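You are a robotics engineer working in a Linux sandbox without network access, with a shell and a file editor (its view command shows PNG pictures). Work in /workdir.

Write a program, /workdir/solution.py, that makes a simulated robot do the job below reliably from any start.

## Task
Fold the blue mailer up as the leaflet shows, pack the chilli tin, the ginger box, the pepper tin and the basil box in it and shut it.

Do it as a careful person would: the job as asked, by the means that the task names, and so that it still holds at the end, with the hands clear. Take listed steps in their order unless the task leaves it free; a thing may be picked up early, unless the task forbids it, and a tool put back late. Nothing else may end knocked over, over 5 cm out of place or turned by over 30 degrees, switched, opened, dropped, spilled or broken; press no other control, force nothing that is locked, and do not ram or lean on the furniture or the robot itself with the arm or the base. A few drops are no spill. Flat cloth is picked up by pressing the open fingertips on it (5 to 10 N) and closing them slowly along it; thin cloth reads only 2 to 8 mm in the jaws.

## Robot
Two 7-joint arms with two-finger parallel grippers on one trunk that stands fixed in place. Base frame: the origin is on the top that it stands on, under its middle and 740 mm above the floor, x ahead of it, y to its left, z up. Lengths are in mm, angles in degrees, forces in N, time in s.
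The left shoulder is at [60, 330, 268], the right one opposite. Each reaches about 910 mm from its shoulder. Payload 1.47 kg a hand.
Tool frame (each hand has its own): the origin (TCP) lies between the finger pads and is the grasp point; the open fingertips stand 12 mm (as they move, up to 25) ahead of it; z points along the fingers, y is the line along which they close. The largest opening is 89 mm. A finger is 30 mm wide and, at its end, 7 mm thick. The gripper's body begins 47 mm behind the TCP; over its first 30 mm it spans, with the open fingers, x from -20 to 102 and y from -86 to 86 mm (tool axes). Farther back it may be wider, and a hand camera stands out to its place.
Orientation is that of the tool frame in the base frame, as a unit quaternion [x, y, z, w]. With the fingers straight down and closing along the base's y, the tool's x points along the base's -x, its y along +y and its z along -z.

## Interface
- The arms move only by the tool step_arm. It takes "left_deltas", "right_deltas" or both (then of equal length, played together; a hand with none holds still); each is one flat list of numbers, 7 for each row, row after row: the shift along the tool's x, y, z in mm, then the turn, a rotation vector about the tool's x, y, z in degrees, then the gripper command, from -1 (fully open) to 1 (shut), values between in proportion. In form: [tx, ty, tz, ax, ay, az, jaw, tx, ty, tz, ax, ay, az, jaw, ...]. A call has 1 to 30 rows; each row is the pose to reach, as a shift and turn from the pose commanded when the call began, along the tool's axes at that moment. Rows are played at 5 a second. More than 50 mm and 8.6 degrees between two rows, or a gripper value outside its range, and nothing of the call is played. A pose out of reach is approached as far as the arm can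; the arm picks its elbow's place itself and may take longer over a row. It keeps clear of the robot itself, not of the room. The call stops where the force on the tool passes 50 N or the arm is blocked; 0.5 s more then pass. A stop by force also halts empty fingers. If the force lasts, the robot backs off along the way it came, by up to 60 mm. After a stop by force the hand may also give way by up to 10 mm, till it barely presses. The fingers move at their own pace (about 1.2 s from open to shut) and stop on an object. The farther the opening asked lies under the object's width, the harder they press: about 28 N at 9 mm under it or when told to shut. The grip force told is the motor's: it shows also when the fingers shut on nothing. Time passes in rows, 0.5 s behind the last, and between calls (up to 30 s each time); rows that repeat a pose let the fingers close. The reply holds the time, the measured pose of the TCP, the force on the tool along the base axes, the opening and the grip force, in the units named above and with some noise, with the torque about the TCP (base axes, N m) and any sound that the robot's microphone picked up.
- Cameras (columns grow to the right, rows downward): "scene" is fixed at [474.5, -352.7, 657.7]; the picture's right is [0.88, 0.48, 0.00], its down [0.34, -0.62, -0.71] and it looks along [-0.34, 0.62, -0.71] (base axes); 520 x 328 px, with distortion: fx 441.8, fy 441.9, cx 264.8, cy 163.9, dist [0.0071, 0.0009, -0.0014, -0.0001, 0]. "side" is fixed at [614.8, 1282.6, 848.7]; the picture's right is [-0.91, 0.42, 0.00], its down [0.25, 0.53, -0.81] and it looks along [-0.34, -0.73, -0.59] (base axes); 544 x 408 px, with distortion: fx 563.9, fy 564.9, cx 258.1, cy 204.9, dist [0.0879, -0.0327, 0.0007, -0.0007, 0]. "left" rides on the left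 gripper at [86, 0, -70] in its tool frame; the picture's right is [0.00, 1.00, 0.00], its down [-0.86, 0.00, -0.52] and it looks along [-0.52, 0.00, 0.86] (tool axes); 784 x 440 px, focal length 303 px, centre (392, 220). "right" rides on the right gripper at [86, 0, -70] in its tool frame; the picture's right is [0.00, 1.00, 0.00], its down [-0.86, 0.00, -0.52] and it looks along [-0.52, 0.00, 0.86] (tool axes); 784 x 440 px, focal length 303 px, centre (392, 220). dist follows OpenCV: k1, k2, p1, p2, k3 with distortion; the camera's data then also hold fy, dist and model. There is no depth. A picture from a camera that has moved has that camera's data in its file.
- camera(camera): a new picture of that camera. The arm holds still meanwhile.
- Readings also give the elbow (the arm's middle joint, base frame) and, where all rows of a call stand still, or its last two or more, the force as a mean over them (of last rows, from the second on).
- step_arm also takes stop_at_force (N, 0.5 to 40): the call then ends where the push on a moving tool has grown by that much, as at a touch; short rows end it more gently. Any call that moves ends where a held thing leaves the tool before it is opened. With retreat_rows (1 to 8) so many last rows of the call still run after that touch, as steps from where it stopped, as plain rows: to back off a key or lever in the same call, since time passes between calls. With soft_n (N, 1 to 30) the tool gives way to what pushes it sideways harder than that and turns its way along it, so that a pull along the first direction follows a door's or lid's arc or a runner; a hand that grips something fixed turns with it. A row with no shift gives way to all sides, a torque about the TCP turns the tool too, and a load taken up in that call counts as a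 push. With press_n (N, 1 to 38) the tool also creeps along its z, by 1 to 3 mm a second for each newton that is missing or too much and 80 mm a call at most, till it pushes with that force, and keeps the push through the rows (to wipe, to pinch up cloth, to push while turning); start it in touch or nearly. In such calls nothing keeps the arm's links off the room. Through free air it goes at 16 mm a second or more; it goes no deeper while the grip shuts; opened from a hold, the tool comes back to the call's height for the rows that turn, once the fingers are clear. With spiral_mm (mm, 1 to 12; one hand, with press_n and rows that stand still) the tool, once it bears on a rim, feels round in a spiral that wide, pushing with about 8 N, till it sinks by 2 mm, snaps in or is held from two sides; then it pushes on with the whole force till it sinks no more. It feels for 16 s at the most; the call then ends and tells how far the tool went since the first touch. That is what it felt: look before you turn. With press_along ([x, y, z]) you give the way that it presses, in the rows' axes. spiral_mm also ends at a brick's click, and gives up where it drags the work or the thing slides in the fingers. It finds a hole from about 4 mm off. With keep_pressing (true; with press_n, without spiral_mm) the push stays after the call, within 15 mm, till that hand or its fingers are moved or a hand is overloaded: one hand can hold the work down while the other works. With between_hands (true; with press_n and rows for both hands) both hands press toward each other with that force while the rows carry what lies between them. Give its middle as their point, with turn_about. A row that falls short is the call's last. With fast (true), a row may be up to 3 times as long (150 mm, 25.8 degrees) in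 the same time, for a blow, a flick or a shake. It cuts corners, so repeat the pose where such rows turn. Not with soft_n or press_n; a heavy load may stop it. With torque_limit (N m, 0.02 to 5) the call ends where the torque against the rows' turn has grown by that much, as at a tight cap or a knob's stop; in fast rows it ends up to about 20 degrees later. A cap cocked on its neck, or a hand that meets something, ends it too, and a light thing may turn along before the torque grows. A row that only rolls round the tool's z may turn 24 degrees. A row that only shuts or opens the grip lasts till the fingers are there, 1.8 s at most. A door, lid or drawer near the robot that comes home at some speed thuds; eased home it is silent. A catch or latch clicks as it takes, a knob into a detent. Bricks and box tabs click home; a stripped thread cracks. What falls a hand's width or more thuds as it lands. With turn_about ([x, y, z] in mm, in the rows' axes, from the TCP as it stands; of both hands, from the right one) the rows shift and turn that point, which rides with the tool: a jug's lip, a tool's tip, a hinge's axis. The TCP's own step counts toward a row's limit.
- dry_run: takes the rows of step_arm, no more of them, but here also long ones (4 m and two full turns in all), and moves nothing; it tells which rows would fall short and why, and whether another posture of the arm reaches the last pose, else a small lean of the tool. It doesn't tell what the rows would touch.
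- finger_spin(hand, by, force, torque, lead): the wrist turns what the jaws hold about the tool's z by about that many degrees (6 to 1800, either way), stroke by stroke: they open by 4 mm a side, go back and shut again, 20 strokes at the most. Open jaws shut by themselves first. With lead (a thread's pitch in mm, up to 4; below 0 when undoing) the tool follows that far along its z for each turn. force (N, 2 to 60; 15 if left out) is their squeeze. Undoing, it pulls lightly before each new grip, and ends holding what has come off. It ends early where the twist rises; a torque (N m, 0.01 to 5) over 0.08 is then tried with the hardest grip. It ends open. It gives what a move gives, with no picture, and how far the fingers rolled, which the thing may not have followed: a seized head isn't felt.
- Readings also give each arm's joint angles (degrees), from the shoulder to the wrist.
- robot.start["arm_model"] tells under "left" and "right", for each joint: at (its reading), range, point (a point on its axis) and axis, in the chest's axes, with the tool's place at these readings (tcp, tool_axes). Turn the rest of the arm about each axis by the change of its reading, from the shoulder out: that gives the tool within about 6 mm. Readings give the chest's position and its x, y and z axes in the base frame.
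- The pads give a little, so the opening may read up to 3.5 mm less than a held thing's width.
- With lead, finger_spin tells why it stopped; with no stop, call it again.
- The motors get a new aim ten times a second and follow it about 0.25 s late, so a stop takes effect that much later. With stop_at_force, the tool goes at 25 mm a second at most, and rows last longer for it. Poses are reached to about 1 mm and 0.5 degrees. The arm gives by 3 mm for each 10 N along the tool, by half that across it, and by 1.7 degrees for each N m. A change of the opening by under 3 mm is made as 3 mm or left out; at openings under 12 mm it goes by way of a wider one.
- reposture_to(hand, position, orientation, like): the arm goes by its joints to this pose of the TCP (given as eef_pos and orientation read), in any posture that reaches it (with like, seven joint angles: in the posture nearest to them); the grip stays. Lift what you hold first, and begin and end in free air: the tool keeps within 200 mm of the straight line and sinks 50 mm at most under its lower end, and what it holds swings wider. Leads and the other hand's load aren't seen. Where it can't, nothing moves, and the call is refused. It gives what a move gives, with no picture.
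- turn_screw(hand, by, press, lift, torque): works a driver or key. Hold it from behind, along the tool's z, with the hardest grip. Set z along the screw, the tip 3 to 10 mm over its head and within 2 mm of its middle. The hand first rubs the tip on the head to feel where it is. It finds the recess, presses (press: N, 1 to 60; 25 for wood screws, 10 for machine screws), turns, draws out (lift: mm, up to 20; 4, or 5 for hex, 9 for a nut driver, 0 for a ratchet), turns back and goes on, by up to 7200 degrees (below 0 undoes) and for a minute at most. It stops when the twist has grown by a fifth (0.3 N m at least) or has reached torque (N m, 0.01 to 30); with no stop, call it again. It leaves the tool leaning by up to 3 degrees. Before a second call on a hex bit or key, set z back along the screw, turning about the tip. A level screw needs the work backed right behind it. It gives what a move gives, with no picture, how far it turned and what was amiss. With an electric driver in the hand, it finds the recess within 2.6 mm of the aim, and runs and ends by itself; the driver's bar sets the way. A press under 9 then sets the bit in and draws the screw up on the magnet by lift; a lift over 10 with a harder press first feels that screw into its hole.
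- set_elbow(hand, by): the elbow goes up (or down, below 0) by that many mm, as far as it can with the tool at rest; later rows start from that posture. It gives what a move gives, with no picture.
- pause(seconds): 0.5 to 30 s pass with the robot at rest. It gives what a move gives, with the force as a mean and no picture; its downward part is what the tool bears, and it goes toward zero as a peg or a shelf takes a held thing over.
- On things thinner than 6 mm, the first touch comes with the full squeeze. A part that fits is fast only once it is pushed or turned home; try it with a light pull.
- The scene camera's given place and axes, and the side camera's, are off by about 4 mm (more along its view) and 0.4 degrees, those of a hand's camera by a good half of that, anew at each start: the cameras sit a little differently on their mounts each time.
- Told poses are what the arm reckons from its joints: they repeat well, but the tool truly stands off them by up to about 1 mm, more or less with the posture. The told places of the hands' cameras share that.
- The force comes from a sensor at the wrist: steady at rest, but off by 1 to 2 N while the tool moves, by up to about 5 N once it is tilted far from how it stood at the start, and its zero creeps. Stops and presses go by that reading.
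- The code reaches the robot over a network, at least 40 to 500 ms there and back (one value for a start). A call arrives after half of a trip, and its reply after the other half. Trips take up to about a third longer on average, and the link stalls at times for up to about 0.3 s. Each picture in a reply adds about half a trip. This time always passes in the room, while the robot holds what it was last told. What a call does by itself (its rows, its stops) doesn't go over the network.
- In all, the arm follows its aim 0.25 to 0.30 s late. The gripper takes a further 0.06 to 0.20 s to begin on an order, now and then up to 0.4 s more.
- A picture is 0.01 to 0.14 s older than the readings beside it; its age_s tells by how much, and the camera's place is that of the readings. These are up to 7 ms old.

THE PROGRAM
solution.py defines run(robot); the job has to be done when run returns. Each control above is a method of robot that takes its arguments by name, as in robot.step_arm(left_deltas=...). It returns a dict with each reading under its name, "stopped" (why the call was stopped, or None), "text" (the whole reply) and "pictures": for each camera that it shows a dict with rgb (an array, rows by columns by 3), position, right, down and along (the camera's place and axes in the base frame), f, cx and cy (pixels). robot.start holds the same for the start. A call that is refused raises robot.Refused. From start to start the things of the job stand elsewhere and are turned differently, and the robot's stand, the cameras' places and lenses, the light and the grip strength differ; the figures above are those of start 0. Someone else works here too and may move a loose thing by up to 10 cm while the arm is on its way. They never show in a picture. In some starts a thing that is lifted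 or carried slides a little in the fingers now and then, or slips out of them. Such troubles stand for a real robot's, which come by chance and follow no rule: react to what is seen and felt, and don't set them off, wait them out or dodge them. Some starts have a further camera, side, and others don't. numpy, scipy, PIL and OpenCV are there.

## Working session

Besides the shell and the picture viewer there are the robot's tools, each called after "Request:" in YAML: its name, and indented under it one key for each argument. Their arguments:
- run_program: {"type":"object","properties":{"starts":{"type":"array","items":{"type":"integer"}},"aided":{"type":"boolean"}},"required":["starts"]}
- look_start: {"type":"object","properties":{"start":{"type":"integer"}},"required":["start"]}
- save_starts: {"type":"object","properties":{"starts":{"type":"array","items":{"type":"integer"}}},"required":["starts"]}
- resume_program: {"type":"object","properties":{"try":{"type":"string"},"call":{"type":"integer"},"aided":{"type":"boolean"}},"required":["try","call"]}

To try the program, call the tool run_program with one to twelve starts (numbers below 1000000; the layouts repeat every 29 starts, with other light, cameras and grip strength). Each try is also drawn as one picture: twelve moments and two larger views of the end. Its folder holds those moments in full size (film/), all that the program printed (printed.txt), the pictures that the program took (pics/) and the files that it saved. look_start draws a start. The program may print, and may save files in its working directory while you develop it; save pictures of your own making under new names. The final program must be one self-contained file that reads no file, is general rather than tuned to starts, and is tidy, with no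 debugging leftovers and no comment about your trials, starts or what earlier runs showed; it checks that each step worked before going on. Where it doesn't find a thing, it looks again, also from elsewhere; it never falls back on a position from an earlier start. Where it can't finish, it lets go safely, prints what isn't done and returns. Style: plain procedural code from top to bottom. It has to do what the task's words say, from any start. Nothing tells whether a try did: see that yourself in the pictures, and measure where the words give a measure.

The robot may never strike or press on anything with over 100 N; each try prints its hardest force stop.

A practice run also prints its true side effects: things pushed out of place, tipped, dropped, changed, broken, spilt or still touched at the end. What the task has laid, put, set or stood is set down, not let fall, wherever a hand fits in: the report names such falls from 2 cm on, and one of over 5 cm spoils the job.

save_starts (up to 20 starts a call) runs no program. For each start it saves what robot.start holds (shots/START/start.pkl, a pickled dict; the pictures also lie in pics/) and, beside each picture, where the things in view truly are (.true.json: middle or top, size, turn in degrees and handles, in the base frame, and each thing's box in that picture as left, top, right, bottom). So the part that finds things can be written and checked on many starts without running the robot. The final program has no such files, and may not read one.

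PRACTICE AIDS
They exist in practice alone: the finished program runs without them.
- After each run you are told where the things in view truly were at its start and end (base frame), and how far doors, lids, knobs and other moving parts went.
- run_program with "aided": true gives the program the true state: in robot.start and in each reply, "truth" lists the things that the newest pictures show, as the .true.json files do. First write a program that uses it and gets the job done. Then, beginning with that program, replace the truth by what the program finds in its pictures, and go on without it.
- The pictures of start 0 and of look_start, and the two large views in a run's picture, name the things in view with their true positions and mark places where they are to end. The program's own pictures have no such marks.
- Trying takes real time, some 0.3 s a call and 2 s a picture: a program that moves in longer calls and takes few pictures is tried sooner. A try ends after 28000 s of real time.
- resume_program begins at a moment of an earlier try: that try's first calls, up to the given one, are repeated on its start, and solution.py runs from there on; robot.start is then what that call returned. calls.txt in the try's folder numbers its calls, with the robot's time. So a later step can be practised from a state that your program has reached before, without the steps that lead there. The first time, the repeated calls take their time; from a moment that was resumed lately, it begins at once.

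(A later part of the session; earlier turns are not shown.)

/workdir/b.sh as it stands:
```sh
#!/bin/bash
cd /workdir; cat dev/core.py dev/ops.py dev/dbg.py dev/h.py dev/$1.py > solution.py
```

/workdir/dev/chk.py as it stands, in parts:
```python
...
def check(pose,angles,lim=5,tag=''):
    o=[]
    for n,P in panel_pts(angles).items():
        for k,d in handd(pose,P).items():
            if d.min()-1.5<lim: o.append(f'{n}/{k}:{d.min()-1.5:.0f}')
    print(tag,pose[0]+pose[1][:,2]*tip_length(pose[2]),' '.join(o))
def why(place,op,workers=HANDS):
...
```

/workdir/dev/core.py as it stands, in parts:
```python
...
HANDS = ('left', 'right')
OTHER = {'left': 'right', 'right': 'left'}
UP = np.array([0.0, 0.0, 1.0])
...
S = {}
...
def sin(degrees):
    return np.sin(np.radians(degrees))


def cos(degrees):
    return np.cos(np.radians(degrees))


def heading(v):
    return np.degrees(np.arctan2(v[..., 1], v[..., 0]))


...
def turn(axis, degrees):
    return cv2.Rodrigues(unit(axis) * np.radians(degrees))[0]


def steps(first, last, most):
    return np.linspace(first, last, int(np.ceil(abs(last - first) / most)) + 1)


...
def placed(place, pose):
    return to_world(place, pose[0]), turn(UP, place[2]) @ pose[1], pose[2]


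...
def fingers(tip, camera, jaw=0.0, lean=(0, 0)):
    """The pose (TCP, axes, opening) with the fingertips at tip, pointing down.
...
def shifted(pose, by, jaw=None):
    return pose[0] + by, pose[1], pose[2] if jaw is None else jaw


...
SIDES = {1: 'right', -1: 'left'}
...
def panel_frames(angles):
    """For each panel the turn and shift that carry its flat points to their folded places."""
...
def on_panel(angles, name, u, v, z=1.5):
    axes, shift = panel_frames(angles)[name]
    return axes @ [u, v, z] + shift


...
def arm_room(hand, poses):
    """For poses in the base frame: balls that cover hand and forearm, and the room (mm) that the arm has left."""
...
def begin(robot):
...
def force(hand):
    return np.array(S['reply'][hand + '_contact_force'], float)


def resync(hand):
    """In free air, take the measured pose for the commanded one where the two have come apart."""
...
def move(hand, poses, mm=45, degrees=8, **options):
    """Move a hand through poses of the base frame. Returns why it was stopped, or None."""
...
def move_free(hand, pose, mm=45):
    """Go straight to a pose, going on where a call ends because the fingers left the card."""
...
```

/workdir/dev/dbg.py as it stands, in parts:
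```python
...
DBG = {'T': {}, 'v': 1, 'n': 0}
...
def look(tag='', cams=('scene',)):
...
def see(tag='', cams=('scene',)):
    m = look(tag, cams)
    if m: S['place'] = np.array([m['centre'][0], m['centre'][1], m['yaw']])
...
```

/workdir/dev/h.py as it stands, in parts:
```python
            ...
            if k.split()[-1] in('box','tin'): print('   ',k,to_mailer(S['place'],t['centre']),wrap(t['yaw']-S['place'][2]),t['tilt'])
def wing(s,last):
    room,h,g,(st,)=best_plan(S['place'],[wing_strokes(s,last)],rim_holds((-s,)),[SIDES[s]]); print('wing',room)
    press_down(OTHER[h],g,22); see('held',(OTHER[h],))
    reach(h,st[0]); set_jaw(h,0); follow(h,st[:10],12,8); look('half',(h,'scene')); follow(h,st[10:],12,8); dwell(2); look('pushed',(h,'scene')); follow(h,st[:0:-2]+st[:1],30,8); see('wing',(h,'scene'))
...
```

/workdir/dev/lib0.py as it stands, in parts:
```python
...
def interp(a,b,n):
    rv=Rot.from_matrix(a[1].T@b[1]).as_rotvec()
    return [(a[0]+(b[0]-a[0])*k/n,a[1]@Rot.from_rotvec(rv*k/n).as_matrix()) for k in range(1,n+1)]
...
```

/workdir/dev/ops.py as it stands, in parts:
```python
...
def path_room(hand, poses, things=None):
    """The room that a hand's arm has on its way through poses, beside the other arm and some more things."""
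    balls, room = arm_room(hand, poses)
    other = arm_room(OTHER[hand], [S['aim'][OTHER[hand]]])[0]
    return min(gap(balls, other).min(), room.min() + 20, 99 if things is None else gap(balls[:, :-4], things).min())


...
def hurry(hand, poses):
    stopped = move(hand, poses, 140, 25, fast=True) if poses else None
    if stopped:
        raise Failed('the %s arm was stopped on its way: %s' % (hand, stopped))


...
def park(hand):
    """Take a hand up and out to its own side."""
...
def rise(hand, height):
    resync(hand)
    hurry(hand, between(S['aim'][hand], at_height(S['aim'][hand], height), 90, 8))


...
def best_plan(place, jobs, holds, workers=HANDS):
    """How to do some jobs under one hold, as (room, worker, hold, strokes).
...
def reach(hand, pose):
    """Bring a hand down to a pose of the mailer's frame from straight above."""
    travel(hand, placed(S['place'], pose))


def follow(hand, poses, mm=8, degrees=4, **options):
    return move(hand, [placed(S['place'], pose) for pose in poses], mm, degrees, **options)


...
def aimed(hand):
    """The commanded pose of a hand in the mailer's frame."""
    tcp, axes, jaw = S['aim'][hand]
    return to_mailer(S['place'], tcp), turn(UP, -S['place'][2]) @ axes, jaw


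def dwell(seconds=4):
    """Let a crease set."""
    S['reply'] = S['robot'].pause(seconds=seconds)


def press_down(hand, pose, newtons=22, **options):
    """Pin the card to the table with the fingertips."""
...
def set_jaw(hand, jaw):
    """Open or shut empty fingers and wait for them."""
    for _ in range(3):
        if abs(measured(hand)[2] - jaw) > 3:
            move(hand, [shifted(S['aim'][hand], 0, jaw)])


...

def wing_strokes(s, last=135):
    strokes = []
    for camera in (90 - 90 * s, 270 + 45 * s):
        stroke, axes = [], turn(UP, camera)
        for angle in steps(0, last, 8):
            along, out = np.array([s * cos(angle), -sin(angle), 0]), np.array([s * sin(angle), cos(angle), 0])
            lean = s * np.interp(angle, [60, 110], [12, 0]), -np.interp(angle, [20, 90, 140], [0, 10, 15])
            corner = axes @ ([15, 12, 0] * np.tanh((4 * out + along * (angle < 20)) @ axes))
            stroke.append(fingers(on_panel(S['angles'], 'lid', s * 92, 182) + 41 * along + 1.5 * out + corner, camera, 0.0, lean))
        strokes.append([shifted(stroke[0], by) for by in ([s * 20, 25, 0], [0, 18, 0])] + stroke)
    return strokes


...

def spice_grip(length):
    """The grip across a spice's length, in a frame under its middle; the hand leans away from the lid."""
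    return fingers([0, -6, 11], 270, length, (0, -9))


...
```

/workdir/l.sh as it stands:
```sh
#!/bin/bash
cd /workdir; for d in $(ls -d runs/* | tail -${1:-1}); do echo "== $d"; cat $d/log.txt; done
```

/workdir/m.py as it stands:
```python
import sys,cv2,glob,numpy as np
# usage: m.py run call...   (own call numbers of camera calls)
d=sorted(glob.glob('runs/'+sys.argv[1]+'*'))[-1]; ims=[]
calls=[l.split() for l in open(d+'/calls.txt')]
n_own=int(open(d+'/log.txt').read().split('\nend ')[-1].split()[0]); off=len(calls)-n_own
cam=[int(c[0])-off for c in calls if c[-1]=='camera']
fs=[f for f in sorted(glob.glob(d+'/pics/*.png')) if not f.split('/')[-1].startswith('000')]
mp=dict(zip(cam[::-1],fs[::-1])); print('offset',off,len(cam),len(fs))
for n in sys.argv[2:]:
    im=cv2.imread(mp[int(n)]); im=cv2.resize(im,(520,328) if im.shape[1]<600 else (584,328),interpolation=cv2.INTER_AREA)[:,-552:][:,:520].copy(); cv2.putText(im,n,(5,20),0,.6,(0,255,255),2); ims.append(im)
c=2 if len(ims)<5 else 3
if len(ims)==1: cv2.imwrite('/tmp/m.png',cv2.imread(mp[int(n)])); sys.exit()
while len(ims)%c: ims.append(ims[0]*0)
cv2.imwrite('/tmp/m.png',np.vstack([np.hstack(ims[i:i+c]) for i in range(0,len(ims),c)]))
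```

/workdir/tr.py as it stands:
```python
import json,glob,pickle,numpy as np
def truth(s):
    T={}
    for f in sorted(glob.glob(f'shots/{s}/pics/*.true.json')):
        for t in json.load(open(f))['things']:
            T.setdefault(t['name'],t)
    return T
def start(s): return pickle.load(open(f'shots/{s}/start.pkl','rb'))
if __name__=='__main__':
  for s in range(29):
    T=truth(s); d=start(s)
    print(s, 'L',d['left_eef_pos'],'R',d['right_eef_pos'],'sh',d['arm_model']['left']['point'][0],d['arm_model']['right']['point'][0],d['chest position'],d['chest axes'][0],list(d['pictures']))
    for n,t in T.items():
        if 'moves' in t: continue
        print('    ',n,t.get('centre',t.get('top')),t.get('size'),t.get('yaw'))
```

```bash
cd /workdir && python - <<'E'
import re
s=open('dev/ops.py').read()
a=s.index('def wing_strokes'); b=s.index('def spice_grip')
new='''def flap_grips(us=(-64, 64)):
    return [fingers([u, 64, 193], camera) for u in us for camera in (0, 180)]


def wing_strokes(s, last=146):
    strokes = []
    for camera in (270 + 45 * s, 270 + 65 * s):
        stroke, axes = [], turn(UP, camera)
        for angle in steps(0, last, 8):
            along, out = np.array([s * cos(angle), -sin(angle), 0]), np.array([s * sin(angle), cos(angle), 0])
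            lean = s * np.interp(angle, [60, 120], [16, 4]), -np.interp(angle, [20, 90, 140], [0, 10, 18])
            corner = axes @ ([15, 10, 0] * np.tanh((4 * out + along * (angle < 20)) @ axes))
            stroke.append(fingers([s * 92, 63, 132] + 41 * along + 1.5 * out + corner, camera, 0.0, lean))
        strokes.append([shifted(stroke[0], by) for by in ([s * 20, 25, 0], [0, 18, 0])] + stroke)
    return strokes


def tipped(grip, angle):
    """A grip on the upright flap, tipped forward about its crease."""
    fold, crease = turn([1, 0, 0], angle), np.array([0, 64, 184.5])
    return crease + fold @ (grip[0] - crease), fold @ grip[1], grip[2]


def flap_strokes(last=126):
    """The ends of the shut fingers lead the flap's edge down round its crease."""
    points = [on_panel(dict(S['angles'], flap=angle), 'flap', 0, 300.5 - 15 * (angle > 90), 0) - [0, 15 * (angle > 90), 0]
              for angle in steps(S['angles']['flap'], last, 6)]
    return [[fingers(point + [u, 0, 0], camera) for point in points] for u in (-15, 15) for camera in (90, 270)]


def rim_press(s, v=-10):
    """Shut fingertips on top of a side wall, clear of the lid."""
    return fingers([s * 108, v, 64], 90 - 90 * s)


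def astride(u, camera, lid, flap, lean=0, slack=0):
    """Open fingers astride the flap's crease: the front fingertip on the flap, the rear one on the lid."""
    angles, across = dict(back=89, lid=lid, flap=flap), np.array([0, cos(lean), sin(lean)])
    front, normal = on_panel(angles, 'flap', u, 286, 0), panel_frames(angles)['lid'][0][:, 2]
    jaw = (on_panel(angles, 'lid', u, 200, 0) - front) @ normal / (across @ normal) + slack
    return fingers(front + across * jaw / 2, camera, jaw, (0, -lean))


def shut_strokes(flap=107):
    """Astride the crease, the fingers fold the flap under and lead it in behind the front wall."""
    first = S['angles']['back'] + S['angles']['lid'] - 89
    states = [(first, angle, 0, 14) for angle in steps(S['angles']['flap'] - 10, flap, 8)]
    states += [(lid, flap, max(0, lid - 46), np.interp(lid, [first, 10], [14, 0])) for lid in steps(first, 67, 4)]
    strokes = []
    for camera in (0, 180):
        stroke = [astride(0, camera, *state) for state in states]
        strokes.append(stroke + [fingers([0, -62 + stroke[-1][2] / 2, 70], camera, stroke[-1][2])])
    return strokes


'''
open('dev/ops.py','w').write(s[:a]+new+s[b:])
h=open('dev/h.py').read(); h=h[:h.index('def wing(')]
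h+='''def rim(h,s):
    g=rim_press(s); reach(h,shifted(g,20*UP)); set_jaw(h,0); resync(h); follow(h,[shifted(g,8*UP),shifted(g,-8*UP)],3,stop_at_force=18); look('rim',(h,)); rise(h,125); see('rim',(h,))
def hold_flap(h,g):
    reach(h,shifted(g,62*UP,50)); set_jaw(h,50); resync(h); follow(h,[shifted(g,0,50)]+[g]*3,20); S['hold'][h]='flap'; see('pinched',(h,'scene'))
def drop_flap(h):
    set_jaw(h,45); S['hold'][h]=None; rise(h,290)
def wing(s,last):
    room,h,g,(st,)=best_plan(S['place'],[wing_strokes(s,last)],flap_grips((-64*s,)),[SIDES[s]]); print('wing',room)
    hold_flap(OTHER[h],g)
    reach(h,st[0]); set_jaw(h,0); follow(h,st[:10],12,8); look('half',(h,)); follow(h,st[10:],12,8); dwell(2); look('pushed',(h,'scene')); follow(h,st[:0:-2]+st[:1],30,8); see('wing',(h,'scene'))
def flap(h):
    g=aimed(h); follow(h,[tipped(g,a) for a in steps(0,60,6)],20,6.5); dwell(1.5); look('tilted',(h,'scene'))
    follow(h,[tipped(g,a) for a in steps(60,32,7)],20,8); set_jaw(h,40); S['hold'][h]=None; move_free(h,shifted(S['aim'][h],-65*S['aim'][h][1][:,2])); see('flap',(h,'scene'))
    st=max(flap_strokes(),key=lambda st:path_room(h,[placed(S['place'],p) for p in st]))
    reach(h,shifted(st[0],20*UP)); set_jaw(h,0); resync(h)
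    for a,b in ((0,4),(4,10),(10,99)): follow(h,st[a:b],8); look('down',(h,'scene'))
    dwell(1.5); follow(h,st[:4:-1]+[shifted(st[4],30*UP)],12); see('flap',(h,'scene'))
def shut(h):
    st=max(shut_strokes(),key=lambda st:path_room(h,[placed(S['place'],p) for p in st])); n=len(st)
    reach(h,shifted(st[0],20*UP)); set_jaw(h,st[0][2]); resync(h)
    for a,b in ((0,n-19),(n-19,n-12),(n-12,n-6),(n-6,n-3),(n-3,n-1),(n-1,n)):
        follow(h,st[a:b],8); look('shut',(h,'scene'))
    rise(h,150); see('up',(h,'scene')); c=heading(st[0][1][:,0])
    follow(h,[fingers([0,-42,125],c)]*2,30); set_jaw(h,0); follow(h,[fingers([0,-42,85],c),fingers([0,-42,58],c)],5,stop_at_force=9); look('pressed',(h,'scene')); dwell(3)
    rise(h,150); look('up',(h,'scene')); park(h); park(OTHER[h]); dwell(10); look('end',('scene','side'))
'''
open('dev/h.py','w').write(h)
E
cat > dev/m8.py <<'E'
def main():
    R,L='right','left'; S['angles'].update({n+' '+k:a for n in HANDS for k,a in (('outer',90),('top',77),('inner',103),('front ear',90),('back ear',90))},front=84,back=86,lid=0,flap=0)
    see('start',('scene','side')); DBG['v']=2
    rim(L,-1); rim(R,1); wing(1,146); drop_flap(L); wing(-1,146); rise(L,290); park(L); flap(R); shut(R)
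E
cat > /tmp/c.py <<'E'
exec(open('dev/chk.py').read())
class R: start=tr.start(2)
begin(R); A={n+' '+k:a for n in HANDS for k,a in (('outer',90),('top',88),('inner',92),('front ear',90),('back ear',90))}; A.update(front=84,back=89,lid=0,flap=0); S['angles']=A
for st in wing_strokes(1):
    print('--')
    for p,a in zip(st,[0,0]+list(steps(0,146,8))): check(p,dict(A,**{'right wing':a}),6,f'{a:.0f}')
A.update({'right wing':84,'left wing':84},back=86,flap=30)
for p,a in list(zip(flap_strokes()[0],steps(30,126,6)))[::3]: check(p,dict(A,flap=a),6,f'{a:.0f}')
A.update(flap=73)
for lid in (0,20,40,50,60,67): p=astride(0,0,lid,107,max(0,lid-46)); print(round(p[2]),end=' '); check(p,dict(A,back=89,lid=lid,flap=107),9,f'{lid}')
check(shut_strokes()[0][-1],dict(A,back=89,lid=85,flap=92),9)
P=(331,-54,-90)
for s in (1,-1): print(why(P,([wing_strokes(s)],flap_grips((-64*s,)))))
for g in flap_grips(): print(g[0],heading(g[1][:,0]),[arm_room(h,[placed(P,tipped(g,a)) for a in (0,30,60)])[1] for h in HANDS])
E
python /tmp/c.py; ./b.sh m8; python dev/mock.py 2 331,-54,-90 | grep -v '^  #' | tail -30
```

```text
--
0 [149.8 106.9 132. ] 
0 [129.8  99.9 132. ] 
0 [129.8  81.9 132. ] right wing/tip:2 right wing/finger:-3
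8 [130.1  75.9 132. ] right wing/tip:2 right wing/finger:-3
15 [130.5  69.2 132. ] right wing/tip:2 right wing/finger:-3
23 [127.8  65.  132. ] right wing/tip:3 right wing/finger:-1
31 [127.1  58.4 132. ] right wing/tip:2 right wing/finger:-3
38 [127.6  50.3 132. ] right wing/tip:2 right wing/finger:-2
46 [129.4  40.7 132. ] right wing/tip:3 right wing/finger:-2
54 [130.3  32.1 132. ] right wing/tip:3 right wing/finger:-2
61 [128.6  26.1 132. ] right wing/tip:4 right wing/finger:-1
69 [124.9  22.4 132. ] right wing/tip:4 right wing/finger:0
77 [120.1  20.2 132. ] right wing/tip:4 right wing/finger:0
85 [114.9  18.9 132. ] right wing/tip:3 right wing/finger:1
92 [109.5  18.4 132. ] right wing/tip:3 right wing/finger:1
100 [103.9  18.7 132. ] right wing/tip:3 right wing/finger:1
108 [ 98.4  19.6 132. ] right wing/tip:3 right wing/finger:1
115 [ 92.6  20.9 132. ] right wing/tip:2 right wing/finger:1
123 [ 86.4  22.  132. ] right wing/tip:1 right wing/finger:2
131 [ 79.1  22.4 132. ] right wing/tip:1 right wing/finger:2
138 [ 71.4  22.4 132. ] right wing/tip:2 right wing/finger:3
146 [ 64.9  23.7 132. ] right wing/tip:2 right wing/finger:3
--
0 [148.3 102.7 132. ] 
0 [128.3  95.7 132. ] 
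0 [128.3  77.7 132. ] right wing/tip:0 right wing/finger:-5
8 [133.9  69.5 132. ] right wing/tip:-1 right wing/finger:-6
15 [140.3  60.7 132. ] right wing/tip:1 right wing/finger:-5
23 [132.7  58.2 132. ] right wing/tip:2 right wing/finger:-3
31 [137.4  50.  132. ] right wing/tip:3 right wing/finger:-3
38 [139.2  43.1 132. ] right wing/tip:3 right wing/finger:-3
46 [137.9  37.9 132. ] right wing/tip:3 right wing/finger:-1
54 [134.7  33.8 132. ] right wing/tip:3 right wing/finger:-0
61 [130.5  30.5 132. ] right wing/tip:3 right wing/finger:0
69 [125.7  27.9 132. ] right wing/tip:3 right wing/finger:0
77 [120.5  26.  132. ] right wing/tip:3 right wing/finger:0
85 [115.1  24.8 132. ] right wing/tip:3 right wing/finger:0
92 [109.4  23.9 132. ] right wing/tip:2 right wing/finger:0
100 [103.3  23.1 132. ] right wing/tip:1 right wing/finger:1
108 [ 96.6  21.4 132. ] right wing/tip:0 right wing/finger:1
115 [ 89.4  18.8 132. ] right wing/tip:1 right wing/finger:2
123 [ 82.4  16.9 132. ] right wing/tip:1 right wing/finger:1
131 [ 76.7  17.4 132. ] right wing/tip:2 right wing/finger:2
138 [ 72.1  20.  132. ] right wing/tip:3 right wing/finger:3
146 [ 68.3  23.7 132. ] right wing/tip:4 right wing/finger:3
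30 [-15.   50.8 235. ] flap/tip:-1
48 [-15.   36.1 225.2] flap/tip:-0
66 [-15.   25.  211.4] flap/tip:-0
84 [-15.   18.8 194.8] flap/tip:-0
102 [-15.   17.9 179.3] flap/tip:0
120 [-15.   21.3 166.7] flap/tip:0
42 0 [  0.   45.  173.8] lid/tip:-0 lid/finger:-0 flap/tip:-0 flap/finger:-0
45 20 [  0.   11.1 154. ] lid/tip:0 lid/finger:3 flap/tip:0 flap/finger:7
54 40 [  0.  -10.3 123.4] lid/tip:2 lid/finger:6 flap/tip:-0 flap/finger:5
60 50 [  0.  -16.4 107.2] lid/tip:0 lid/finger:6 flap/tip:-0 flap/finger:5
60 60 [  0.  -22.6  92.8] lid/tip:0 lid/finger:6 flap/tip:-0 flap/finger:5
60 67 [  0.  -25.5  82.2] front/tip:9 lid/tip:0 lid/finger:6 flap/tip:-0 flap/finger:5
 [  0.  -32.2  70. ] front/tip:5 lid/tip:-2 lid/finger:5 flap/tip:4 flap/finger:5
12 r hold [-64.  64.] 180{}
      st [155.2 102.7] -26 {'j7': 13, 'j2': 20} gap 59 [21, 8, 8]
-3 l hold [64. 64.] 0{}
      st [-155.2  102.7] -154 {'j7': -2} gap 59 [21, 8, 8]
[-64.  64. 218.] 0.0 [array([112.3,  75.1,  61.2]), array([39.6, 11.1, 18.4])]
[-64.  64. 218.] 180.0 [array([41.3, 12.7, 18.1]), array([114.6,  84.7,  61.9])]
[ 64.  64. 218.] 0.0 [array([106.8,  96.1,  65.5]), array([52.7, 21.8, 11.6])]
[ 64.  64. 218.] 180.0 [array([31.8,  5.4, 17.6]), array([74.2, 21.8, 14.4])]
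## 1 t=0  ([296.0, 37.0, 2.0], 117.0, 0) 
## start 0 0.6
## rim 11 1.0
## rim 19 1.0
wing 11.729039807757584
## pinched 23 1.1
## wing 38 1.1
wing -2.5561770532574677
## pinched 46 1.1
## wing 61 1.2
## flap 72 1.2
## flap 88 1.2
## up 106 1.3
```

```bash
cd /workdir && sed -i 's/for camera in (270 + 45 \* s, 270 + 65 \* s):/for camera in (270 + 40 * s, 270 + 85 * s):/' dev/ops.py && python /tmp/c.py | sed -n '38,46p;60,63p'; ./b.sh m8
```

```text
85 [112.9  27.2 132. ] right wing/tip:0 right wing/finger:1
92 [107.   22.6 132. ] right wing/tip:0 right wing/finger:1
100 [101.1  17.8 132. ] right wing/tip:0 right wing/finger:1
108 [ 95.4  15.2 132. ] right wing/tip:1 right wing/finger:1
115 [ 90.   15.2 132. ] right wing/tip:2 right wing/finger:1
123 [ 85.  17. 132.] right wing/tip:3 right wing/finger:1
131 [ 80.5  19.8 132. ] right wing/tip:4 right wing/finger:1
138 [ 76.4  23.4 132. ] right wing/tip:4 right wing/finger:2
146 [ 72.7  27.6 132. ] right wing/tip:4 right wing/finger:2
18 r hold [-64.  64.] 180{}
      st [169.3  98.7] -5 {'j2': 18} gap 66 [21, 8, 5]
18 l hold [64. 64.] 0{}
      st [-169.3   98.7] -175 {'j7': 19} gap 66 [21, 8, 4]
```

Request:
resume_program:
  try: "031_start89"
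  call: 287
  aided: true

```text
start 89: the program ran to its end; ended at 664 s after 99 calls; force stops 1, the hardest at 54 N; side effects: parcel lid is still touched; parcel flap is still touched; picture: runs/032_start89/film.png
truly, at the start (base frame, mm): blue mailer middle [296.0, 37.0, 2.0], turned 117.0 degrees; chilli tin middle [126.0, 580.0, 15.0], turned -92.0 degrees; blue mailer inside top [292.0, 35.0, 3.0], turned 117.0 degrees; ginger box middle [206.0, 577.0, 15.0], turned -92.0 degrees; pepper tin middle [286.0, 575.0, 15.0], turned -92.0 degrees; basil box middle [366.0, 572.0, 15.0], turned -92.0 degrees; blue mailer left front ear middle [435.0, -35.0, 2.0], turned to -0.0 degrees (shut 90.0, open 0.0); blue mailer front wall middle [378.0, 79.0, 2.0], turned to 0.0 degrees (shut 90.0, open 0.0); blue mailer left outer wall middle [357.0, -84.0, 2.0], turned to 0.0 degrees (shut 90.0, open 0.0); blue mailer left wall top middle [373.0, -115.0, 2.0], turned to 0.0 degrees (shut 90.0, open 0.0); blue checked towel middle [-27.0, 793.0, 16.0], its own corners [[108.0, 782.0, 1.0], [63.0, 856.0, 5.0], [-166.0, 781.0, 3.0], [-64.0, 656.0, 1.0]], 30% lying open; blue mailer left inner wall middle [388.0, -145.0, 2.0], turned to 0.0 degrees (shut 90.0, open 0.0); blue mailer right front ear middle [320.0, 192.0, 2.0], turned to -0.0 degrees (shut 90.0, open 0.0); green napkin middle [253.0, 786.0, 18.0], its own corners [[283.0, 770.0, 1.0], [293.0, 891.0, 10.0], [157.0, 781.0, 51.0], [183.0, 709.0, 1.0]], 30% lying open; blue mailer left back ear middle [272.0, -118.0, 2.0], turned to 0.0 degrees (shut 90.0, open 0.0); blue mailer back wall middle [213.0, -5.0, 2.0], turned to -0.0 degrees (shut 90.0, open 0.0)
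truly, at the end (base frame, mm): blue mailer middle [312.0, -55.0, 2.0], turned -91.0 degrees; chilli tin middle [342.0, -15.0, 14.0], turned 89.0 degrees; blue mailer inside top [316.0, -55.0, 3.0], turned -91.0 degrees; ginger box middle [341.0, -103.0, 14.0], turned 90.0 degrees; pepper tin middle [288.0, -14.0, 14.0], turned 89.0 degrees; basil box middle [287.0, -105.0, 14.0], turned 89.0 degrees; blue mailer tuck flap middle [317.0, -55.0, 175.0], turned to 88.6 degrees (shut 90.0, open 0.0); blue mailer lid middle [359.0, -56.0, 123.0], turned to 12.7 degrees (shut 90.0, open 0.0); blue mailer left lid wing middle [338.0, 41.0, 118.0], turned to 79.9 degrees (shut 90.0, open 0.0); blue mailer right lid wing middle [335.0, -151.0, 118.0], turned to 80.1 degrees (shut 90.0, open 0.0); blue mailer back wall middle [373.0, -56.0, 33.0], turned to 90.7 degrees (shut 90.0, open 0.0); blue mailer left wall top middle [313.0, 45.0, 65.0], turned to 86.9 degrees (shut 90.0, open 0.0); blue mailer right wall top middle [311.0, -155.0, 65.0], turned to 88.3 degrees (shut 90.0, open 0.0); blue mailer front wall middle [250.0, -54.0, 33.0], turned to 89.5 degrees (shut 90.0, open 0.0); blue mailer left inner wall middle [313.0, 41.0, 34.0], turned to 92.5 degrees (shut 90.0, open 0.0); blue mailer right inner wall middle [311.0, -151.0, 34.0], turned to 91.0 degrees (shut 90.0, open 0.0)
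truly, parts that move: blue mailer left front ear turns from 90 (shut) to 0 (open) degrees: -0 at the start, -0 to 89.5 on the way, 89.5 at the end; blue mailer front wall turns from 90 (shut) to 0 (open) degrees: 0 at the start, 0 to 89.5 on the way, 89.5 at the end; blue mailer left outer wall turns from 90 (shut) to 0 (open) degrees: 0 at the start, 0 to 89.7 on the way, 89.6 at the end; blue mailer left wall top turns from 90 (shut) to 0 (open) degrees: 0 at the start, 0 to 87.1 on the way, 86.9 at the end; blue mailer left inner wall turns from 90 (shut) to 0 (open) degrees: 0 at the start, 0 to 105.6 on the way, 92.5 at the end; blue mailer right front ear turns from 90 (shut) to 0 (open) degrees: -0 at the start, -0 to 89.8 on the way, 89.5 at the end; blue mailer left back ear turns from 90 (shut) to 0 (open) degrees: 0 at the start, 0 to 89.6 on the way, 89.5 at the end; blue mailer back wall turns from 90 (shut) to 0 (open) degrees: -0 at the start, -0 to 91.2 on the way, 90.7 at the end
```

```bash
cd /workdir; ./l.sh | sed -E 's/ (rfe|rbe|lfe|lbe|ro|lo)=(89|90)//g' | cut -c1-170
```

```text
== runs/032_start89
## 2 t=520 start ([331.0, -55.0, 2.0], -90.0, 0) front=83 back=86 lt=74 li=105
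  #3 t=522 l tip [-39.7 -27.9 212.1] F [-0.7  0.5  0. ] oF [ 0.1 -0.6 -0.6] op 73.9 0.1  
  #4 t=528 l tip [-108.4   -9.6  211.8] F [-0.7  0.5 -0.3] oF [ 0.1 -0.5 -0.8] op 73.9 0.0  
  #5 t=530 l tip [-108.2  -10.    83.1] F [-1.  -0.1  0. ] oF [ 0.2 -0.5 -0.7] op 1.9 1.6  
  #6 t=532 l tip [-107.3   -9.6   66.6] F [-1.   1.   1.7] oF [ 0.1 -0.5 -0.8] op 0.0 17.0 stopped in row 10 (left hand): force ['heard: click, click']
## 7 t=532 rim ([331.0, -55.0, 2.0], -90.0, 0) front=86 back=87 lt=81 li=98
  #8 t=534 l tip [-108.9  -10.1   99.5] F [-0.9  0.3 -0.2] oF [ 0.1 -0.5 -0.9] op 0.0 16.6  
## 9 t=534 rim ([331.0, -55.0, 2.0], -90.0, 0) front=86 back=87 lt=81 li=98
  #10 t=536 r tip [306.1  88.  204.9] F [ 0.1 -0.6 -0.8] oF [-1.1  0.6  0.1] op 40.3 0.1  
  #11 t=542 r tip [108.1  -9.6 204.5] F [ 0.3 -0.4 -0.6] oF [-1.   0.5  0.1] op 40.3 0.1  
  #12 t=543 r tip [107.8  -9.7  83.7] F [ 0.2 -0.7 -1. ] oF [-1.   0.8  0.1] op 0.0 17.4  
  #13 t=546 r tip [106.8  -9.   65.8] F [ 0.5 -1.2  1.7] oF [-0.9  0.6  0.2] op 0.0 17.0 stopped in row 10 (right hand): force ['heard: click, click']
## 14 t=546 rim ([331.0, -55.0, 2.0], -90.0, 0) rt=87 ri=92 lt=81 li=98
  #15 t=547 r tip [107.5 -10.1  99.7] F [-0.3 -0.3 -0.5] oF [-1.   0.7  0.1] op 0.0 17.0  
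## 16 t=547 rim ([331.0, -55.0, 2.0], -90.0, 0) back=87 rt=87 ri=92 lt=81 li=98
wing 17.667844601088607
  #17 t=550 l tip [-64.1  64.3 255.8] F [-0.5  0.6 -0.1] oF [-0.2 -0.4 -0.6] op 49.6 0.1  
  #18 t=554 l tip [-64.8  64.  191.6] F [-0.7  0.6  0. ] oF [-0.1 -0.5 -0.9] op 2.9 20.0  
## 20 t=554 pinched ([331.0, -55.0, 2.0], -90.0, 0) front=89 back=89 rt=87 ri=92
  #21 t=557 r tip [162.8  99.2 131.4] F [-0.3 -0.1 -0.5] oF [-0.6  0.7  0.2] op 0.0 16.8  
  #22 t=560 r tip [133.7  40.5 131.8] F [ 1.7  1.3 -0.4] oF [-2.4 -0.7  0.3] op 0.0 17.4  
## 23 t=560 half ([329.0, -53.0, 2.0], -91.0, 0) back=90 rw=41 rt=87 ri=92 lt=81
  #24 t=563 r tip [ 72.6  28.1 131.3] F [ 1.1 -1.2 -1.4] oF [-2.3  1.3  0.2] op 0.0 17.0  
## 27 t=566 pushed ([330.0, -54.0, 2.0], -90.0, 0) front=89 back=90 rw=141 rt=87 ri=92
  #28 t=571 r tip [162.2  98.8 131.4] F [-0.1 -0.5 -0.6] oF [-1.2  0.9  0.3] op 0.0 16.7  
## 30 t=571 wing ([331.0, -54.0, 2.0], -90.0, 0) back=90 rw=80 rt=87 ri=92 lt=81
  #31 t=573 l tip [-63.9  64.1 192.5] F [-0.8  0.5  0.3] oF [-0.2 -0.3 -0.6] op 44.8 0.0  
  #32 t=574 l tip [-64.   64.7 265.9] F [-0.3  0.6  0.1] oF [-0.1 -0.5 -0.5] op 44.8 0.0  
wing 17.73946193055233
  #33 t=576 l tip [-416.4   87.8  144.9] F [-1.1  0.8 -0.7] oF [ 0.1 -0.4 -0.5] op 44.8 0.1  
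  #34 t=577 l tip [-416.    87.1  145.2] F [-1.   0.5 -0.4] oF [-0.  -0.6 -0.5] op 44.8 0.0  
   route -1 [array([ 429.7, -224.3,  156. ]), array([ 443.5, -357.1,  156. ]), array([ 447.3, -245.4,  280. ]), array([ 395., -118.,  280.])]
  #35 t=579 r tip [296.8 112.6 131.6] F [-0.2 -0.7 -0.8] oF [-1.   0.5 -0.2] op 0.0 16.9  
  #36 t=581 r tip [191.2 116.2 254.1] F [ 0.2 -0.4 -0.6] oF [-1.   0.5 -0.3] op 0.0 16.6  
  #37 t=582 r tip [ 62.9  64.  254.2] F [-0.1 -0.6 -0.4] oF [-1.   0.5 -0.2] op 0.0 16.7  
  #38 t=584 r tip [ 63.8  64.2 255.4] F [ 0.1 -0.6 -0.4] oF [-1.1  0.6 -0.1] op 50.6 0.0  
  #39 t=589 r tip [ 64.1  64.  192.2] F [-0.2 -0.6 -0.6] oF [-0.9  0.4 -0.2] op 2.9 20.0  
## 41 t=589 pinched ([332.0, -55.0, 2.0], -90.0, 0) front=89 back=90 rw=80 rt=87 ri=92
  #42 t=592 l tip [-162.2   98.3  131.9] F [-0.9  0.8  0. ] oF [ 0.1 -0.5 -0.5] op 0.0 16.9  
  #43 t=595 l tip [-133.8   39.6  131.6] F [-2.9  1.6  0.5] oF [ 1.9 -2.  -0.6] op 0.0 17.4  
## 44 t=595 half ([329.0, -57.0, 2.0], -89.0, 0) back=90 rw=80 rt=87 lw=42 lt=81 li=98
  #45 t=599 l tip [-73.2  27.6 131. ] F [-2.  -0.2 -1. ] oF [ 1.3  0.1 -0.4] op 0.0 16.9  
## 48 t=601 pushed ([333.0, -54.0, 2.0], -90.0, 0) front=89 back=90 rw=80 lw=140 lt=81 li=98
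  #49 t=605 l tip [-162.4   99.6  131.7] F [-0.8  0.7  0.3] oF [-0.2 -0.4 -0.1] op 0.0 17.0  
## 51 t=605 wing ([333.0, -54.0, 2.0], -90.0, 0) back=90 rw=80 rt=87 lw=80 lt=81 li=98
  #52 t=607 l tip [-161.4   97.5  265.8] F [-0.9  0.7 -0.2] oF [ 0.1 -0.4 -0.1] op 0.0 16.5  
  #53 t=609 l tip [-415.7   85.9  144.2] F [-1.1  0.7 -0.2] oF [ 0.1 -0.3 -0.4] op 0.0 16.6  
  #54 t=612 r tip [ 64.1  56.5 187.2] F [-1.7 -0.9  0.6] oF [-0.7  0.5 -0.3] op 2.9 20.2  
## 57 t=614 tilted ([372.0, -55.0, 3.0], -90.0, 2) front=89 back=91 lid=14 flap=39 rw=80 rt=87 ri=92 lw=80 lt=81
  #58 t=617 r tip [ 64.3  58.7 190.4] F [ 0.1 -0.7 -0.1] oF [-0.9  0.6 -0.2] op 2.9 20.3  
  #59 t=618 r tip [ 64.1  58.5 191.8] F [-0.5 -0.4 -0.5] oF [-0.9  0.8 -0.2] op 40.0 0.0  
  #60 t=620 r tip [ 63.6  27.5 248.5] F [-0.6 -0.6 -0.5] oF [-1.   0.8 -0.2] op 40.0 0.1  
## 62 t=620 flap ([348.0, -54.0, 2.0], -90.0, 0) front=90 back=91 flap=19 rw=80 rt=87 ri=92 lw=80 lt=81
   route 0 [array([ 348.8, -117.7,  270.4]), array([258.8, -31.7, 270.4]), array([263.9,  53.9, 281.8]), array([382.9, -39. , 281.8])]
  #63 t=622 r tip [-22.7 -77.6 248.5] F [-0.1 -0.2 -0.4] oF [-0.8  0.8 -0.2] op 40.0 0.0  
  #64 t=625 r tip [-108.5  -84.3  257.4] F [-0.  -0.6 -0.6] oF [-1.1  0.7 -0.4] op 40.0 0.1  
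  #65 t=626 r tip [-14.7  35.3 257.3] F [ 0.3 -0.5 -0.6] oF [-0.9  0.8 -0.3] op 40.0 0.0  
  #66 t=628 r tip [-15.1  35.2 257. ] F [-0.1 -0.7 -0.5] oF [-1.   0.9 -0.1] op 0.0 18.2  
  #67 t=630 r tip [-15.1  20.  231.2] F [ 0.8 -1.3  4.3] oF [-0.8  0.8 -0.5] op 0.0 16.4  
## 69 t=630 down ([348.0, -54.0, 2.0], -90.0, 0) front=90 back=91 lid=4 flap=28 rw=80 rt=87 lw=80 lt=81 li=98
  #70 t=633 r tip [-15.3   0.2 202. ] F [ 1.3 -2.   3.7] oF [-0.7  0.8 -0.5] op 0.0 17.1  
## 72 t=633 down ([348.0, -54.0, 2.0], -90.0, 0) front=90 back=90 lid=4 flap=69 rw=80 rt=87 lw=80 lt=81 li=98
  #73 t=636 r tip [-15.8   5.9 161.5] F [ 0.2 -1.9  3.3] oF [-0.9  0.7 -0.2] op 0.0 17.5  
## 75 t=636 down ([348.0, -54.0, 2.0], -90.0, 0) front=90 back=90 lid=2 flap=122 rw=80 rt=87 lw=80 lt=81 li=98
  #77 t=643 r tip [-15.1  15.3 254. ] F [ 0.2 -0.6 -0.8] oF [-1.   0.6 -0.2] op 0.0 18.8  
## 79 t=643 flap ([348.0, -54.0, 2.0], -90.0, 0) front=90 back=90 flap=69 rw=80 rt=87 lw=80 lt=81 li=98
  #80 t=646 r tip [  0.2  48.8 225.7] F [ 0.1 -0.4 -0.6] oF [-0.8  0.5 -0.2] op 51.2 0.0  
  #81 t=649 r tip [ -0.   46.9 172.8] F [-0.  -1.2  1.6] oF [-0.8  1.1 -0.1] op 56.0 0.5  
## 83 t=649 shut ([348.0, -54.0, 2.0], -90.0, 0) front=90 back=90 flap=104 rw=80 rt=87 ri=92 lw=80 lt=81 li=98
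  #84 t=652 r tip [ -0.4   4.  148.8] F [1.2 0.1 4. ] oF [-0.8  1.  -0.5] op 47.7 2.8  
## 86 t=652 shut ([348.0, -54.0, 2.0], -90.0, 0) front=90 back=91 lid=20 flap=106 rw=80 rt=87 ri=92 lw=80 lt=81 li=98
  #87 t=656 r tip [ -1.9 -12.3 116.1] F [0.8 2.8 8.8] oF [-0.9  1.  -0.1] op 62.1 5.7  
## 89 t=656 shut ([333.0, -54.0, 2.0], -90.0, 0) front=90 back=91 lid=26 flap=117 rw=82 rt=88 ri=92 lw=82 lt=87 li=92
  #90 t=658 r tip [ -2.2 -19.7 101.2] F [-1.1  3.4  9.6] oF [-0.8  0.8 -0.4] op 62.7 7.3  
## 92 t=658 shut ([321.0, -54.0, 2.0], -90.0, 0) front=90 back=91 lid=27 flap=114 rw=83 rt=88 ri=91 lw=83 lt=87 li=92
  #93 t=660 r tip [ -2.5 -24.2  92.6] F [ 3.4 -3.9 18.2] oF [-0.9  0.9 -0.2] op 62.7 7.0  
## 95 t=660 shut ([321.0, -54.0, 2.0], -90.0, 0) front=90 back=91 lid=35 flap=114 rw=86 rt=88 ri=91 lw=86 lt=87 li=92
  #96 t=662 r tip [ -3.3 -17.  104.1] F [ 1.6 -0.1  7.3] oF [-1.   0.6 -0.3] op 62.1 6.7 stopped in row 6 (right hand): the force on the tool passed its limit at 54 N (th
   !! step_arm stopped in row 6 (right hand): the force on the tool passed its limit at 54 N (the readings are from after the stop); the commanded pose is now the measure
## 98 t=662 shut ([320.0, -53.0, 2.0], -91.0, 0) front=90 back=91 lid=22 flap=113 rw=80 rt=88 ri=91 lw=80 lt=87 li=92
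  #99 t=664 r tip [ -2.5 -18.  124.3] F [ 1.  -0.2  0.9] oF [-0.7  1.1 -0.3] op 58.2 3.3 stopped in row 1 (right hand): the held thing left the tool 
Traceback (most recent call last):
  File "solution.py", line 684, in run
    main()
    ~~~~^^
  File "solution.py", line 765, in main
    rim(L,-1); rim(R,1); wing(1,146); drop_flap(L); wing(-1,146); rise(L,290); park(L); flap(R); shut(R)
                                                                                                 ~~~~^^^
  File "solution.py", line 759, in shut
    rise(h,150); see('up',(h,'scene')); c=heading(st[0][1][:,0])
    ~~~~^^^^^^^
  File "solution.py", line 370, in rise
    hurry(hand, between(S['aim'][hand], at_height(S['aim'][hand], height), 90, 8))
    ~~~~~^^^^^^^^^^^^^^^^^^^^^^^^^^^^^^^^^^^^^^^^^^^^^^^^^^^^^^^^^^^^^^^^^^^^^^^^^
  File "solution.py", line 336, in hurry
    raise Failed('the %s arm was stopped on its way: %s' % (hand, stopped))
<run_path>.Failed: the right arm was stopped on its way: stopped in row 1 (right hand): the held thing left the tool; the commanded pose is now the measured one
end 99 663.9 [-4.7, -16.9, -0.3, 144.5, 0.0, 52.3, 125.0] [47.1, -14.3, 2.5, 148.7, -12.1, 38.7, -30.6]
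```

```bash
cd /workdir && python m.py 032 78 82 85 88 91 94 89 95 98
```

```text
offset 287 123 45
```

View /tmp/m.png

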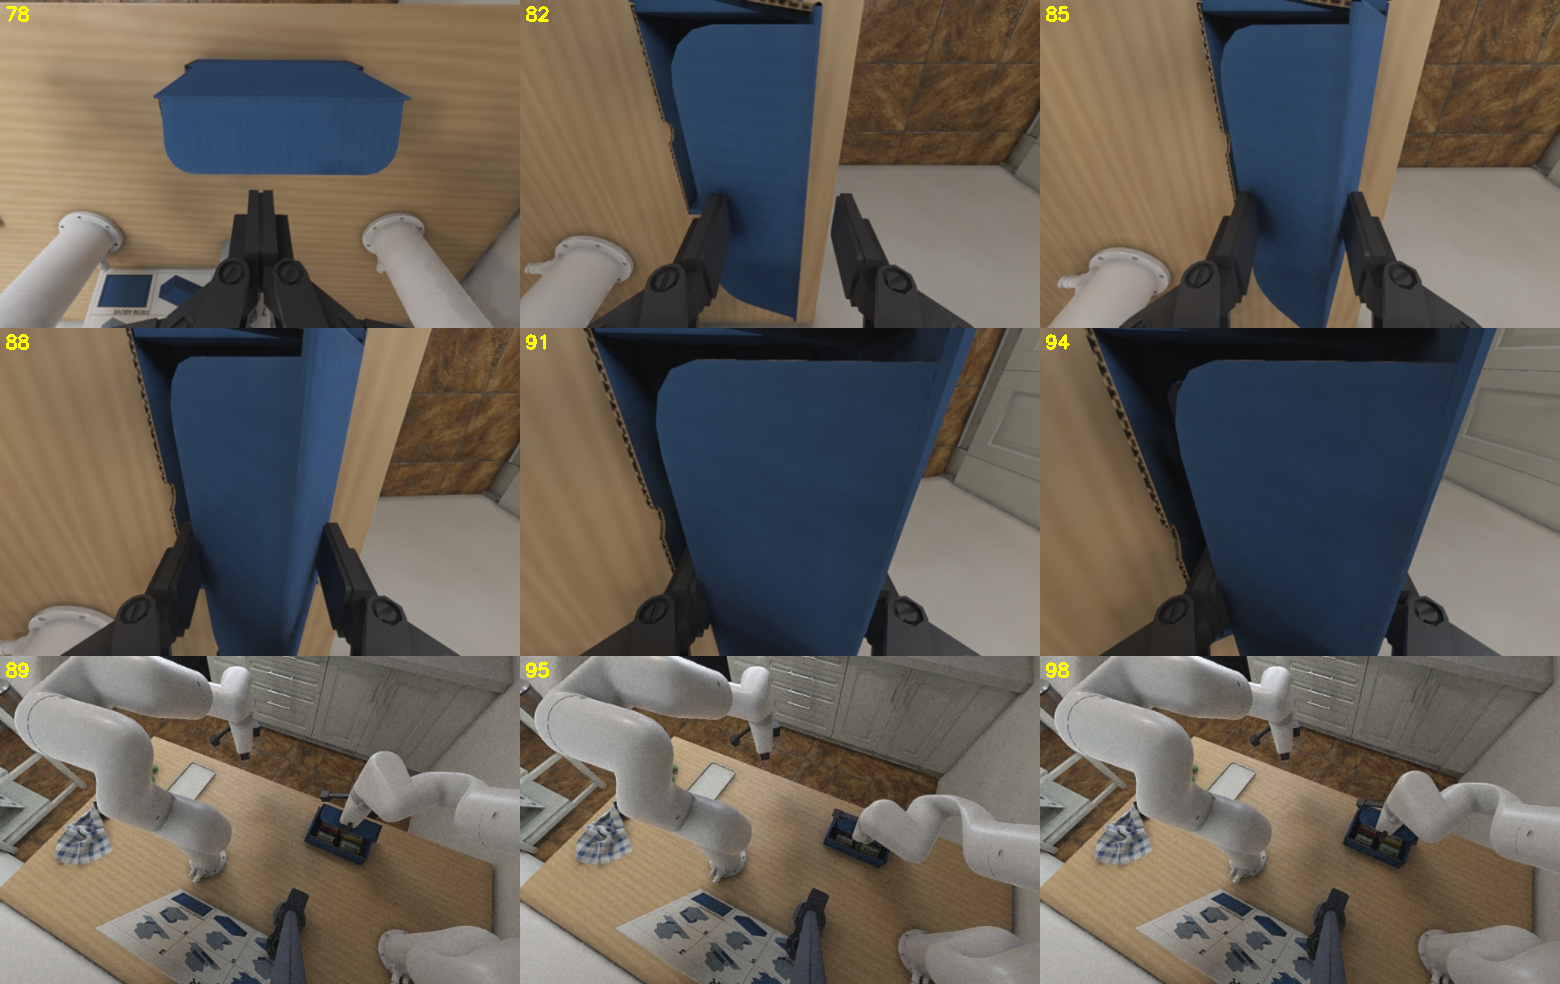

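```bash
cd /workdir && python - <<'E'
s=open('dev/ops.py').read()
s=s.replace('''    stopped = move(hand, poses, 140, 25, fast=True) if poses else None
''','''    stopped = move(hand, poses, 140, 25, fast=True) if poses else None
    if stopped and 'held thing' in stopped and not S['hold'][hand]:
        stopped = move(hand, poses, 140, 25, fast=True)
''')
s=s.replace('''def rim_press(s, v=-10):
    """Shut fingertips on top of a side wall, clear of the lid."""
    return fingers([s * 108, v, 64], 90 - 90 * s)''','''def rim_press(s, u=108, v=-5, lean=0):
    """Shut fingertips on top of a side wall, clear of the lid."""
    return fingers([s * u, v, 66 - (u - 97) * sin(lean)], 90 - 90 * s, 0.0, (s * lean, 0))''')
open('dev/ops.py','w').write(s)
h=open('dev/h.py').read()
h=h.replace("steps(0,60,6)","steps(0,50,6)").replace("steps(60,32,7)","steps(50,26,7)")
h+='''def rim_hold(h,s):
    press_down(h,rim_press(s,113,-22,14),20)
    for _ in range(2): move(h,[shifted(S['aim'][h],force(h)*[.45,.45,0])]*2)
    see('rimhold',(h,))
'''
open('dev/h.py','w').write(h)
E
cat > dev/m9.py <<'E'
def main():
    R,L='right','left'; S['angles'].update({n+' '+k:a for n in HANDS for k,a in (('outer',90),('top',77),('inner',103),('front ear',90),('back ear',90))},front=84,back=86,lid=0,flap=0)
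    see('start',('scene','side')); DBG['v']=2; S['hold'][R]='flap'; S['aim'][R]=shifted(S['aim'][R],0,0.0)
    room,h,g,(st,)=best_plan(S['place'],[wing_strokes(-1,153)],flap_grips((64,)),[L])
    reach(h,st[0]); set_jaw(h,0); follow(h,st,12,8); dwell(2); look('pushed',(h,)); follow(h,st[:0:-2]+st[:1],30,8); see('wing',(h,'scene'))
    rim_hold(L,-1); flap(R); shut(R)
E
sed -i "s/look('up',(h,'scene')); park(h)/look('up',(h,'scene')); let_go(OTHER[h]); rise(OTHER[h],150); park(h)/" dev/h.py
./b.sh m9;  python dev/mock.py 2 331,-54,-90 | grep -v '^  #' | tail -30
```

```text
## 1 t=0  ([296.0, 37.0, 2.0], 117.0, 0) 
## start 0 0.8
   route -3 [array([ 67.8, 730.4, 253.8]), array([429.7, 115.3, 156. ])]
## wing 15 1.2
   route 4 [array([429.7, 115.3, 156. ]), array([480.9, 254.6, 156. ]), array([384.6, 166.2, 111.4]), array([309. ,  65. , 111.4])]
## rimhold 23 1.2
## flap 31 1.2
   route 1 [array([394. ,  38.6, 337.1]), array([499.9, -97.8, 337.1]), array([ 478.8, -204.6,  284.8]), array([410.7, -69. , 284.8])]
## flap 52 1.3
## up 70 1.4
```

Request:
resume_program:
  try: "032_start89"
  call: 328
  aided: true

```text
start 89: the program ran to its end; ended at 699 s after 79 calls; force stops 0; side effects: none; picture: runs/033_start89/film.png
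truly, at the start (base frame, mm): blue mailer middle [296.0, 37.0, 2.0], turned 117.0 degrees; chilli tin middle [126.0, 580.0, 15.0], turned -92.0 degrees; blue mailer inside top [292.0, 35.0, 3.0], turned 117.0 degrees; ginger box middle [206.0, 577.0, 15.0], turned -92.0 degrees; pepper tin middle [286.0, 575.0, 15.0], turned -92.0 degrees; basil box middle [366.0, 572.0, 15.0], turned -92.0 degrees; blue mailer left front ear middle [435.0, -35.0, 2.0], turned to -0.0 degrees (shut 90.0, open 0.0); blue mailer front wall middle [378.0, 79.0, 2.0], turned to 0.0 degrees (shut 90.0, open 0.0); blue mailer left outer wall middle [357.0, -84.0, 2.0], turned to 0.0 degrees (shut 90.0, open 0.0); blue mailer left wall top middle [373.0, -115.0, 2.0], turned to 0.0 degrees (shut 90.0, open 0.0); blue checked towel middle [-27.0, 793.0, 16.0], its own corners [[108.0, 782.0, 1.0], [63.0, 856.0, 5.0], [-166.0, 781.0, 3.0], [-64.0, 656.0, 1.0]], 30% lying open; blue mailer left inner wall middle [388.0, -145.0, 2.0], turned to 0.0 degrees (shut 90.0, open 0.0); blue mailer right front ear middle [320.0, 192.0, 2.0], turned to -0.0 degrees (shut 90.0, open 0.0); green napkin middle [253.0, 786.0, 18.0], its own corners [[283.0, 770.0, 1.0], [293.0, 891.0, 10.0], [157.0, 781.0, 51.0], [183.0, 709.0, 1.0]], 30% lying open; blue mailer left back ear middle [272.0, -118.0, 2.0], turned to 0.0 degrees (shut 90.0, open 0.0); blue mailer back wall middle [213.0, -5.0, 2.0], turned to -0.0 degrees (shut 90.0, open 0.0)
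truly, at the end (base frame, mm): blue mailer middle [336.0, -54.0, 2.0], turned -89.0 degrees; chilli tin middle [364.0, -14.0, 14.0], turned 91.0 degrees; ginger box middle [366.0, -101.0, 14.0], turned 91.0 degrees; blue mailer right wall top middle [337.0, -154.0, 65.0], turned to 88.9 degrees (shut 90.0, open 0.0); blue mailer right back ear middle [370.0, -154.0, 31.0], turned to 89.5 degrees (shut 90.0, open 0.0); blue mailer right outer wall middle [337.0, -158.0, 33.0], turned to 89.6 degrees (shut 90.0, open 0.0); blue mailer right inner wall middle [337.0, -151.0, 34.0], turned to 90.4 degrees (shut 90.0, open 0.0); blue mailer right lid wing middle [337.0, -147.0, 39.0], turned to 89.1 degrees (shut 90.0, open 0.0); white parts tray middle [246.0, 576.0, 6.0], turned -92.0 degrees; blue mailer lid middle [336.0, -54.0, 62.0], turned to 91.4 degrees (shut 90.0, open 0.0); blue mailer back wall middle [397.0, -54.0, 33.0], turned to 90.8 degrees (shut 90.0, open 0.0); blue mailer left wall top middle [335.0, 46.0, 65.0], turned to 84.3 degrees (shut 90.0, open 0.0); blue mailer left outer wall middle [335.0, 49.0, 33.0], turned to 89.6 degrees (shut 90.0, open 0.0); blue mailer left inner wall middle [335.0, 42.0, 34.0], turned to 95.0 degrees (shut 90.0, open 0.0); blue mailer left lid wing middle [335.0, 38.0, 39.0], turned to 89.1 degrees (shut 90.0, open 0.0); blue mailer tuck flap middle [277.0, -55.0, 32.0], turned to 88.1 degrees (shut 90.0, open 0.0)
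truly, parts that move: blue mailer left front ear turns from 90 (shut) to 0 (open) degrees: -0 at the start, -0 to 89.5 on the way, 89.5 at the end; blue mailer front wall turns from 90 (shut) to 0 (open) degrees: 0 at the start, 0 to 89.5 on the way, 89.4 at the end; blue mailer left outer wall turns from 90 (shut) to 0 (open) degrees: 0 at the start, 0 to 90.4 on the way, 89.6 at the end; blue mailer left wall top turns from 90 (shut) to 0 (open) degrees: 0 at the start, 0 to 84.3 on the way, 84.3 at the end; blue mailer left inner wall turns from 90 (shut) to 0 (open) degrees: 0 at the start, 0 to 104.9 on the way, 95 at the end; blue mailer right front ear turns from 90 (shut) to 0 (open) degrees: -0 at the start, -0 to 89.5 on the way, 89.5 at the end; blue mailer left back ear turns from 90 (shut) to 0 (open) degrees: 0 at the start, 0 to 89.6 on the way, 89.6 at the end; blue mailer back wall turns from 90 (shut) to 0 (open) degrees: -0 at the start, -0 to 91.2 on the way, 90.8 at the end
```

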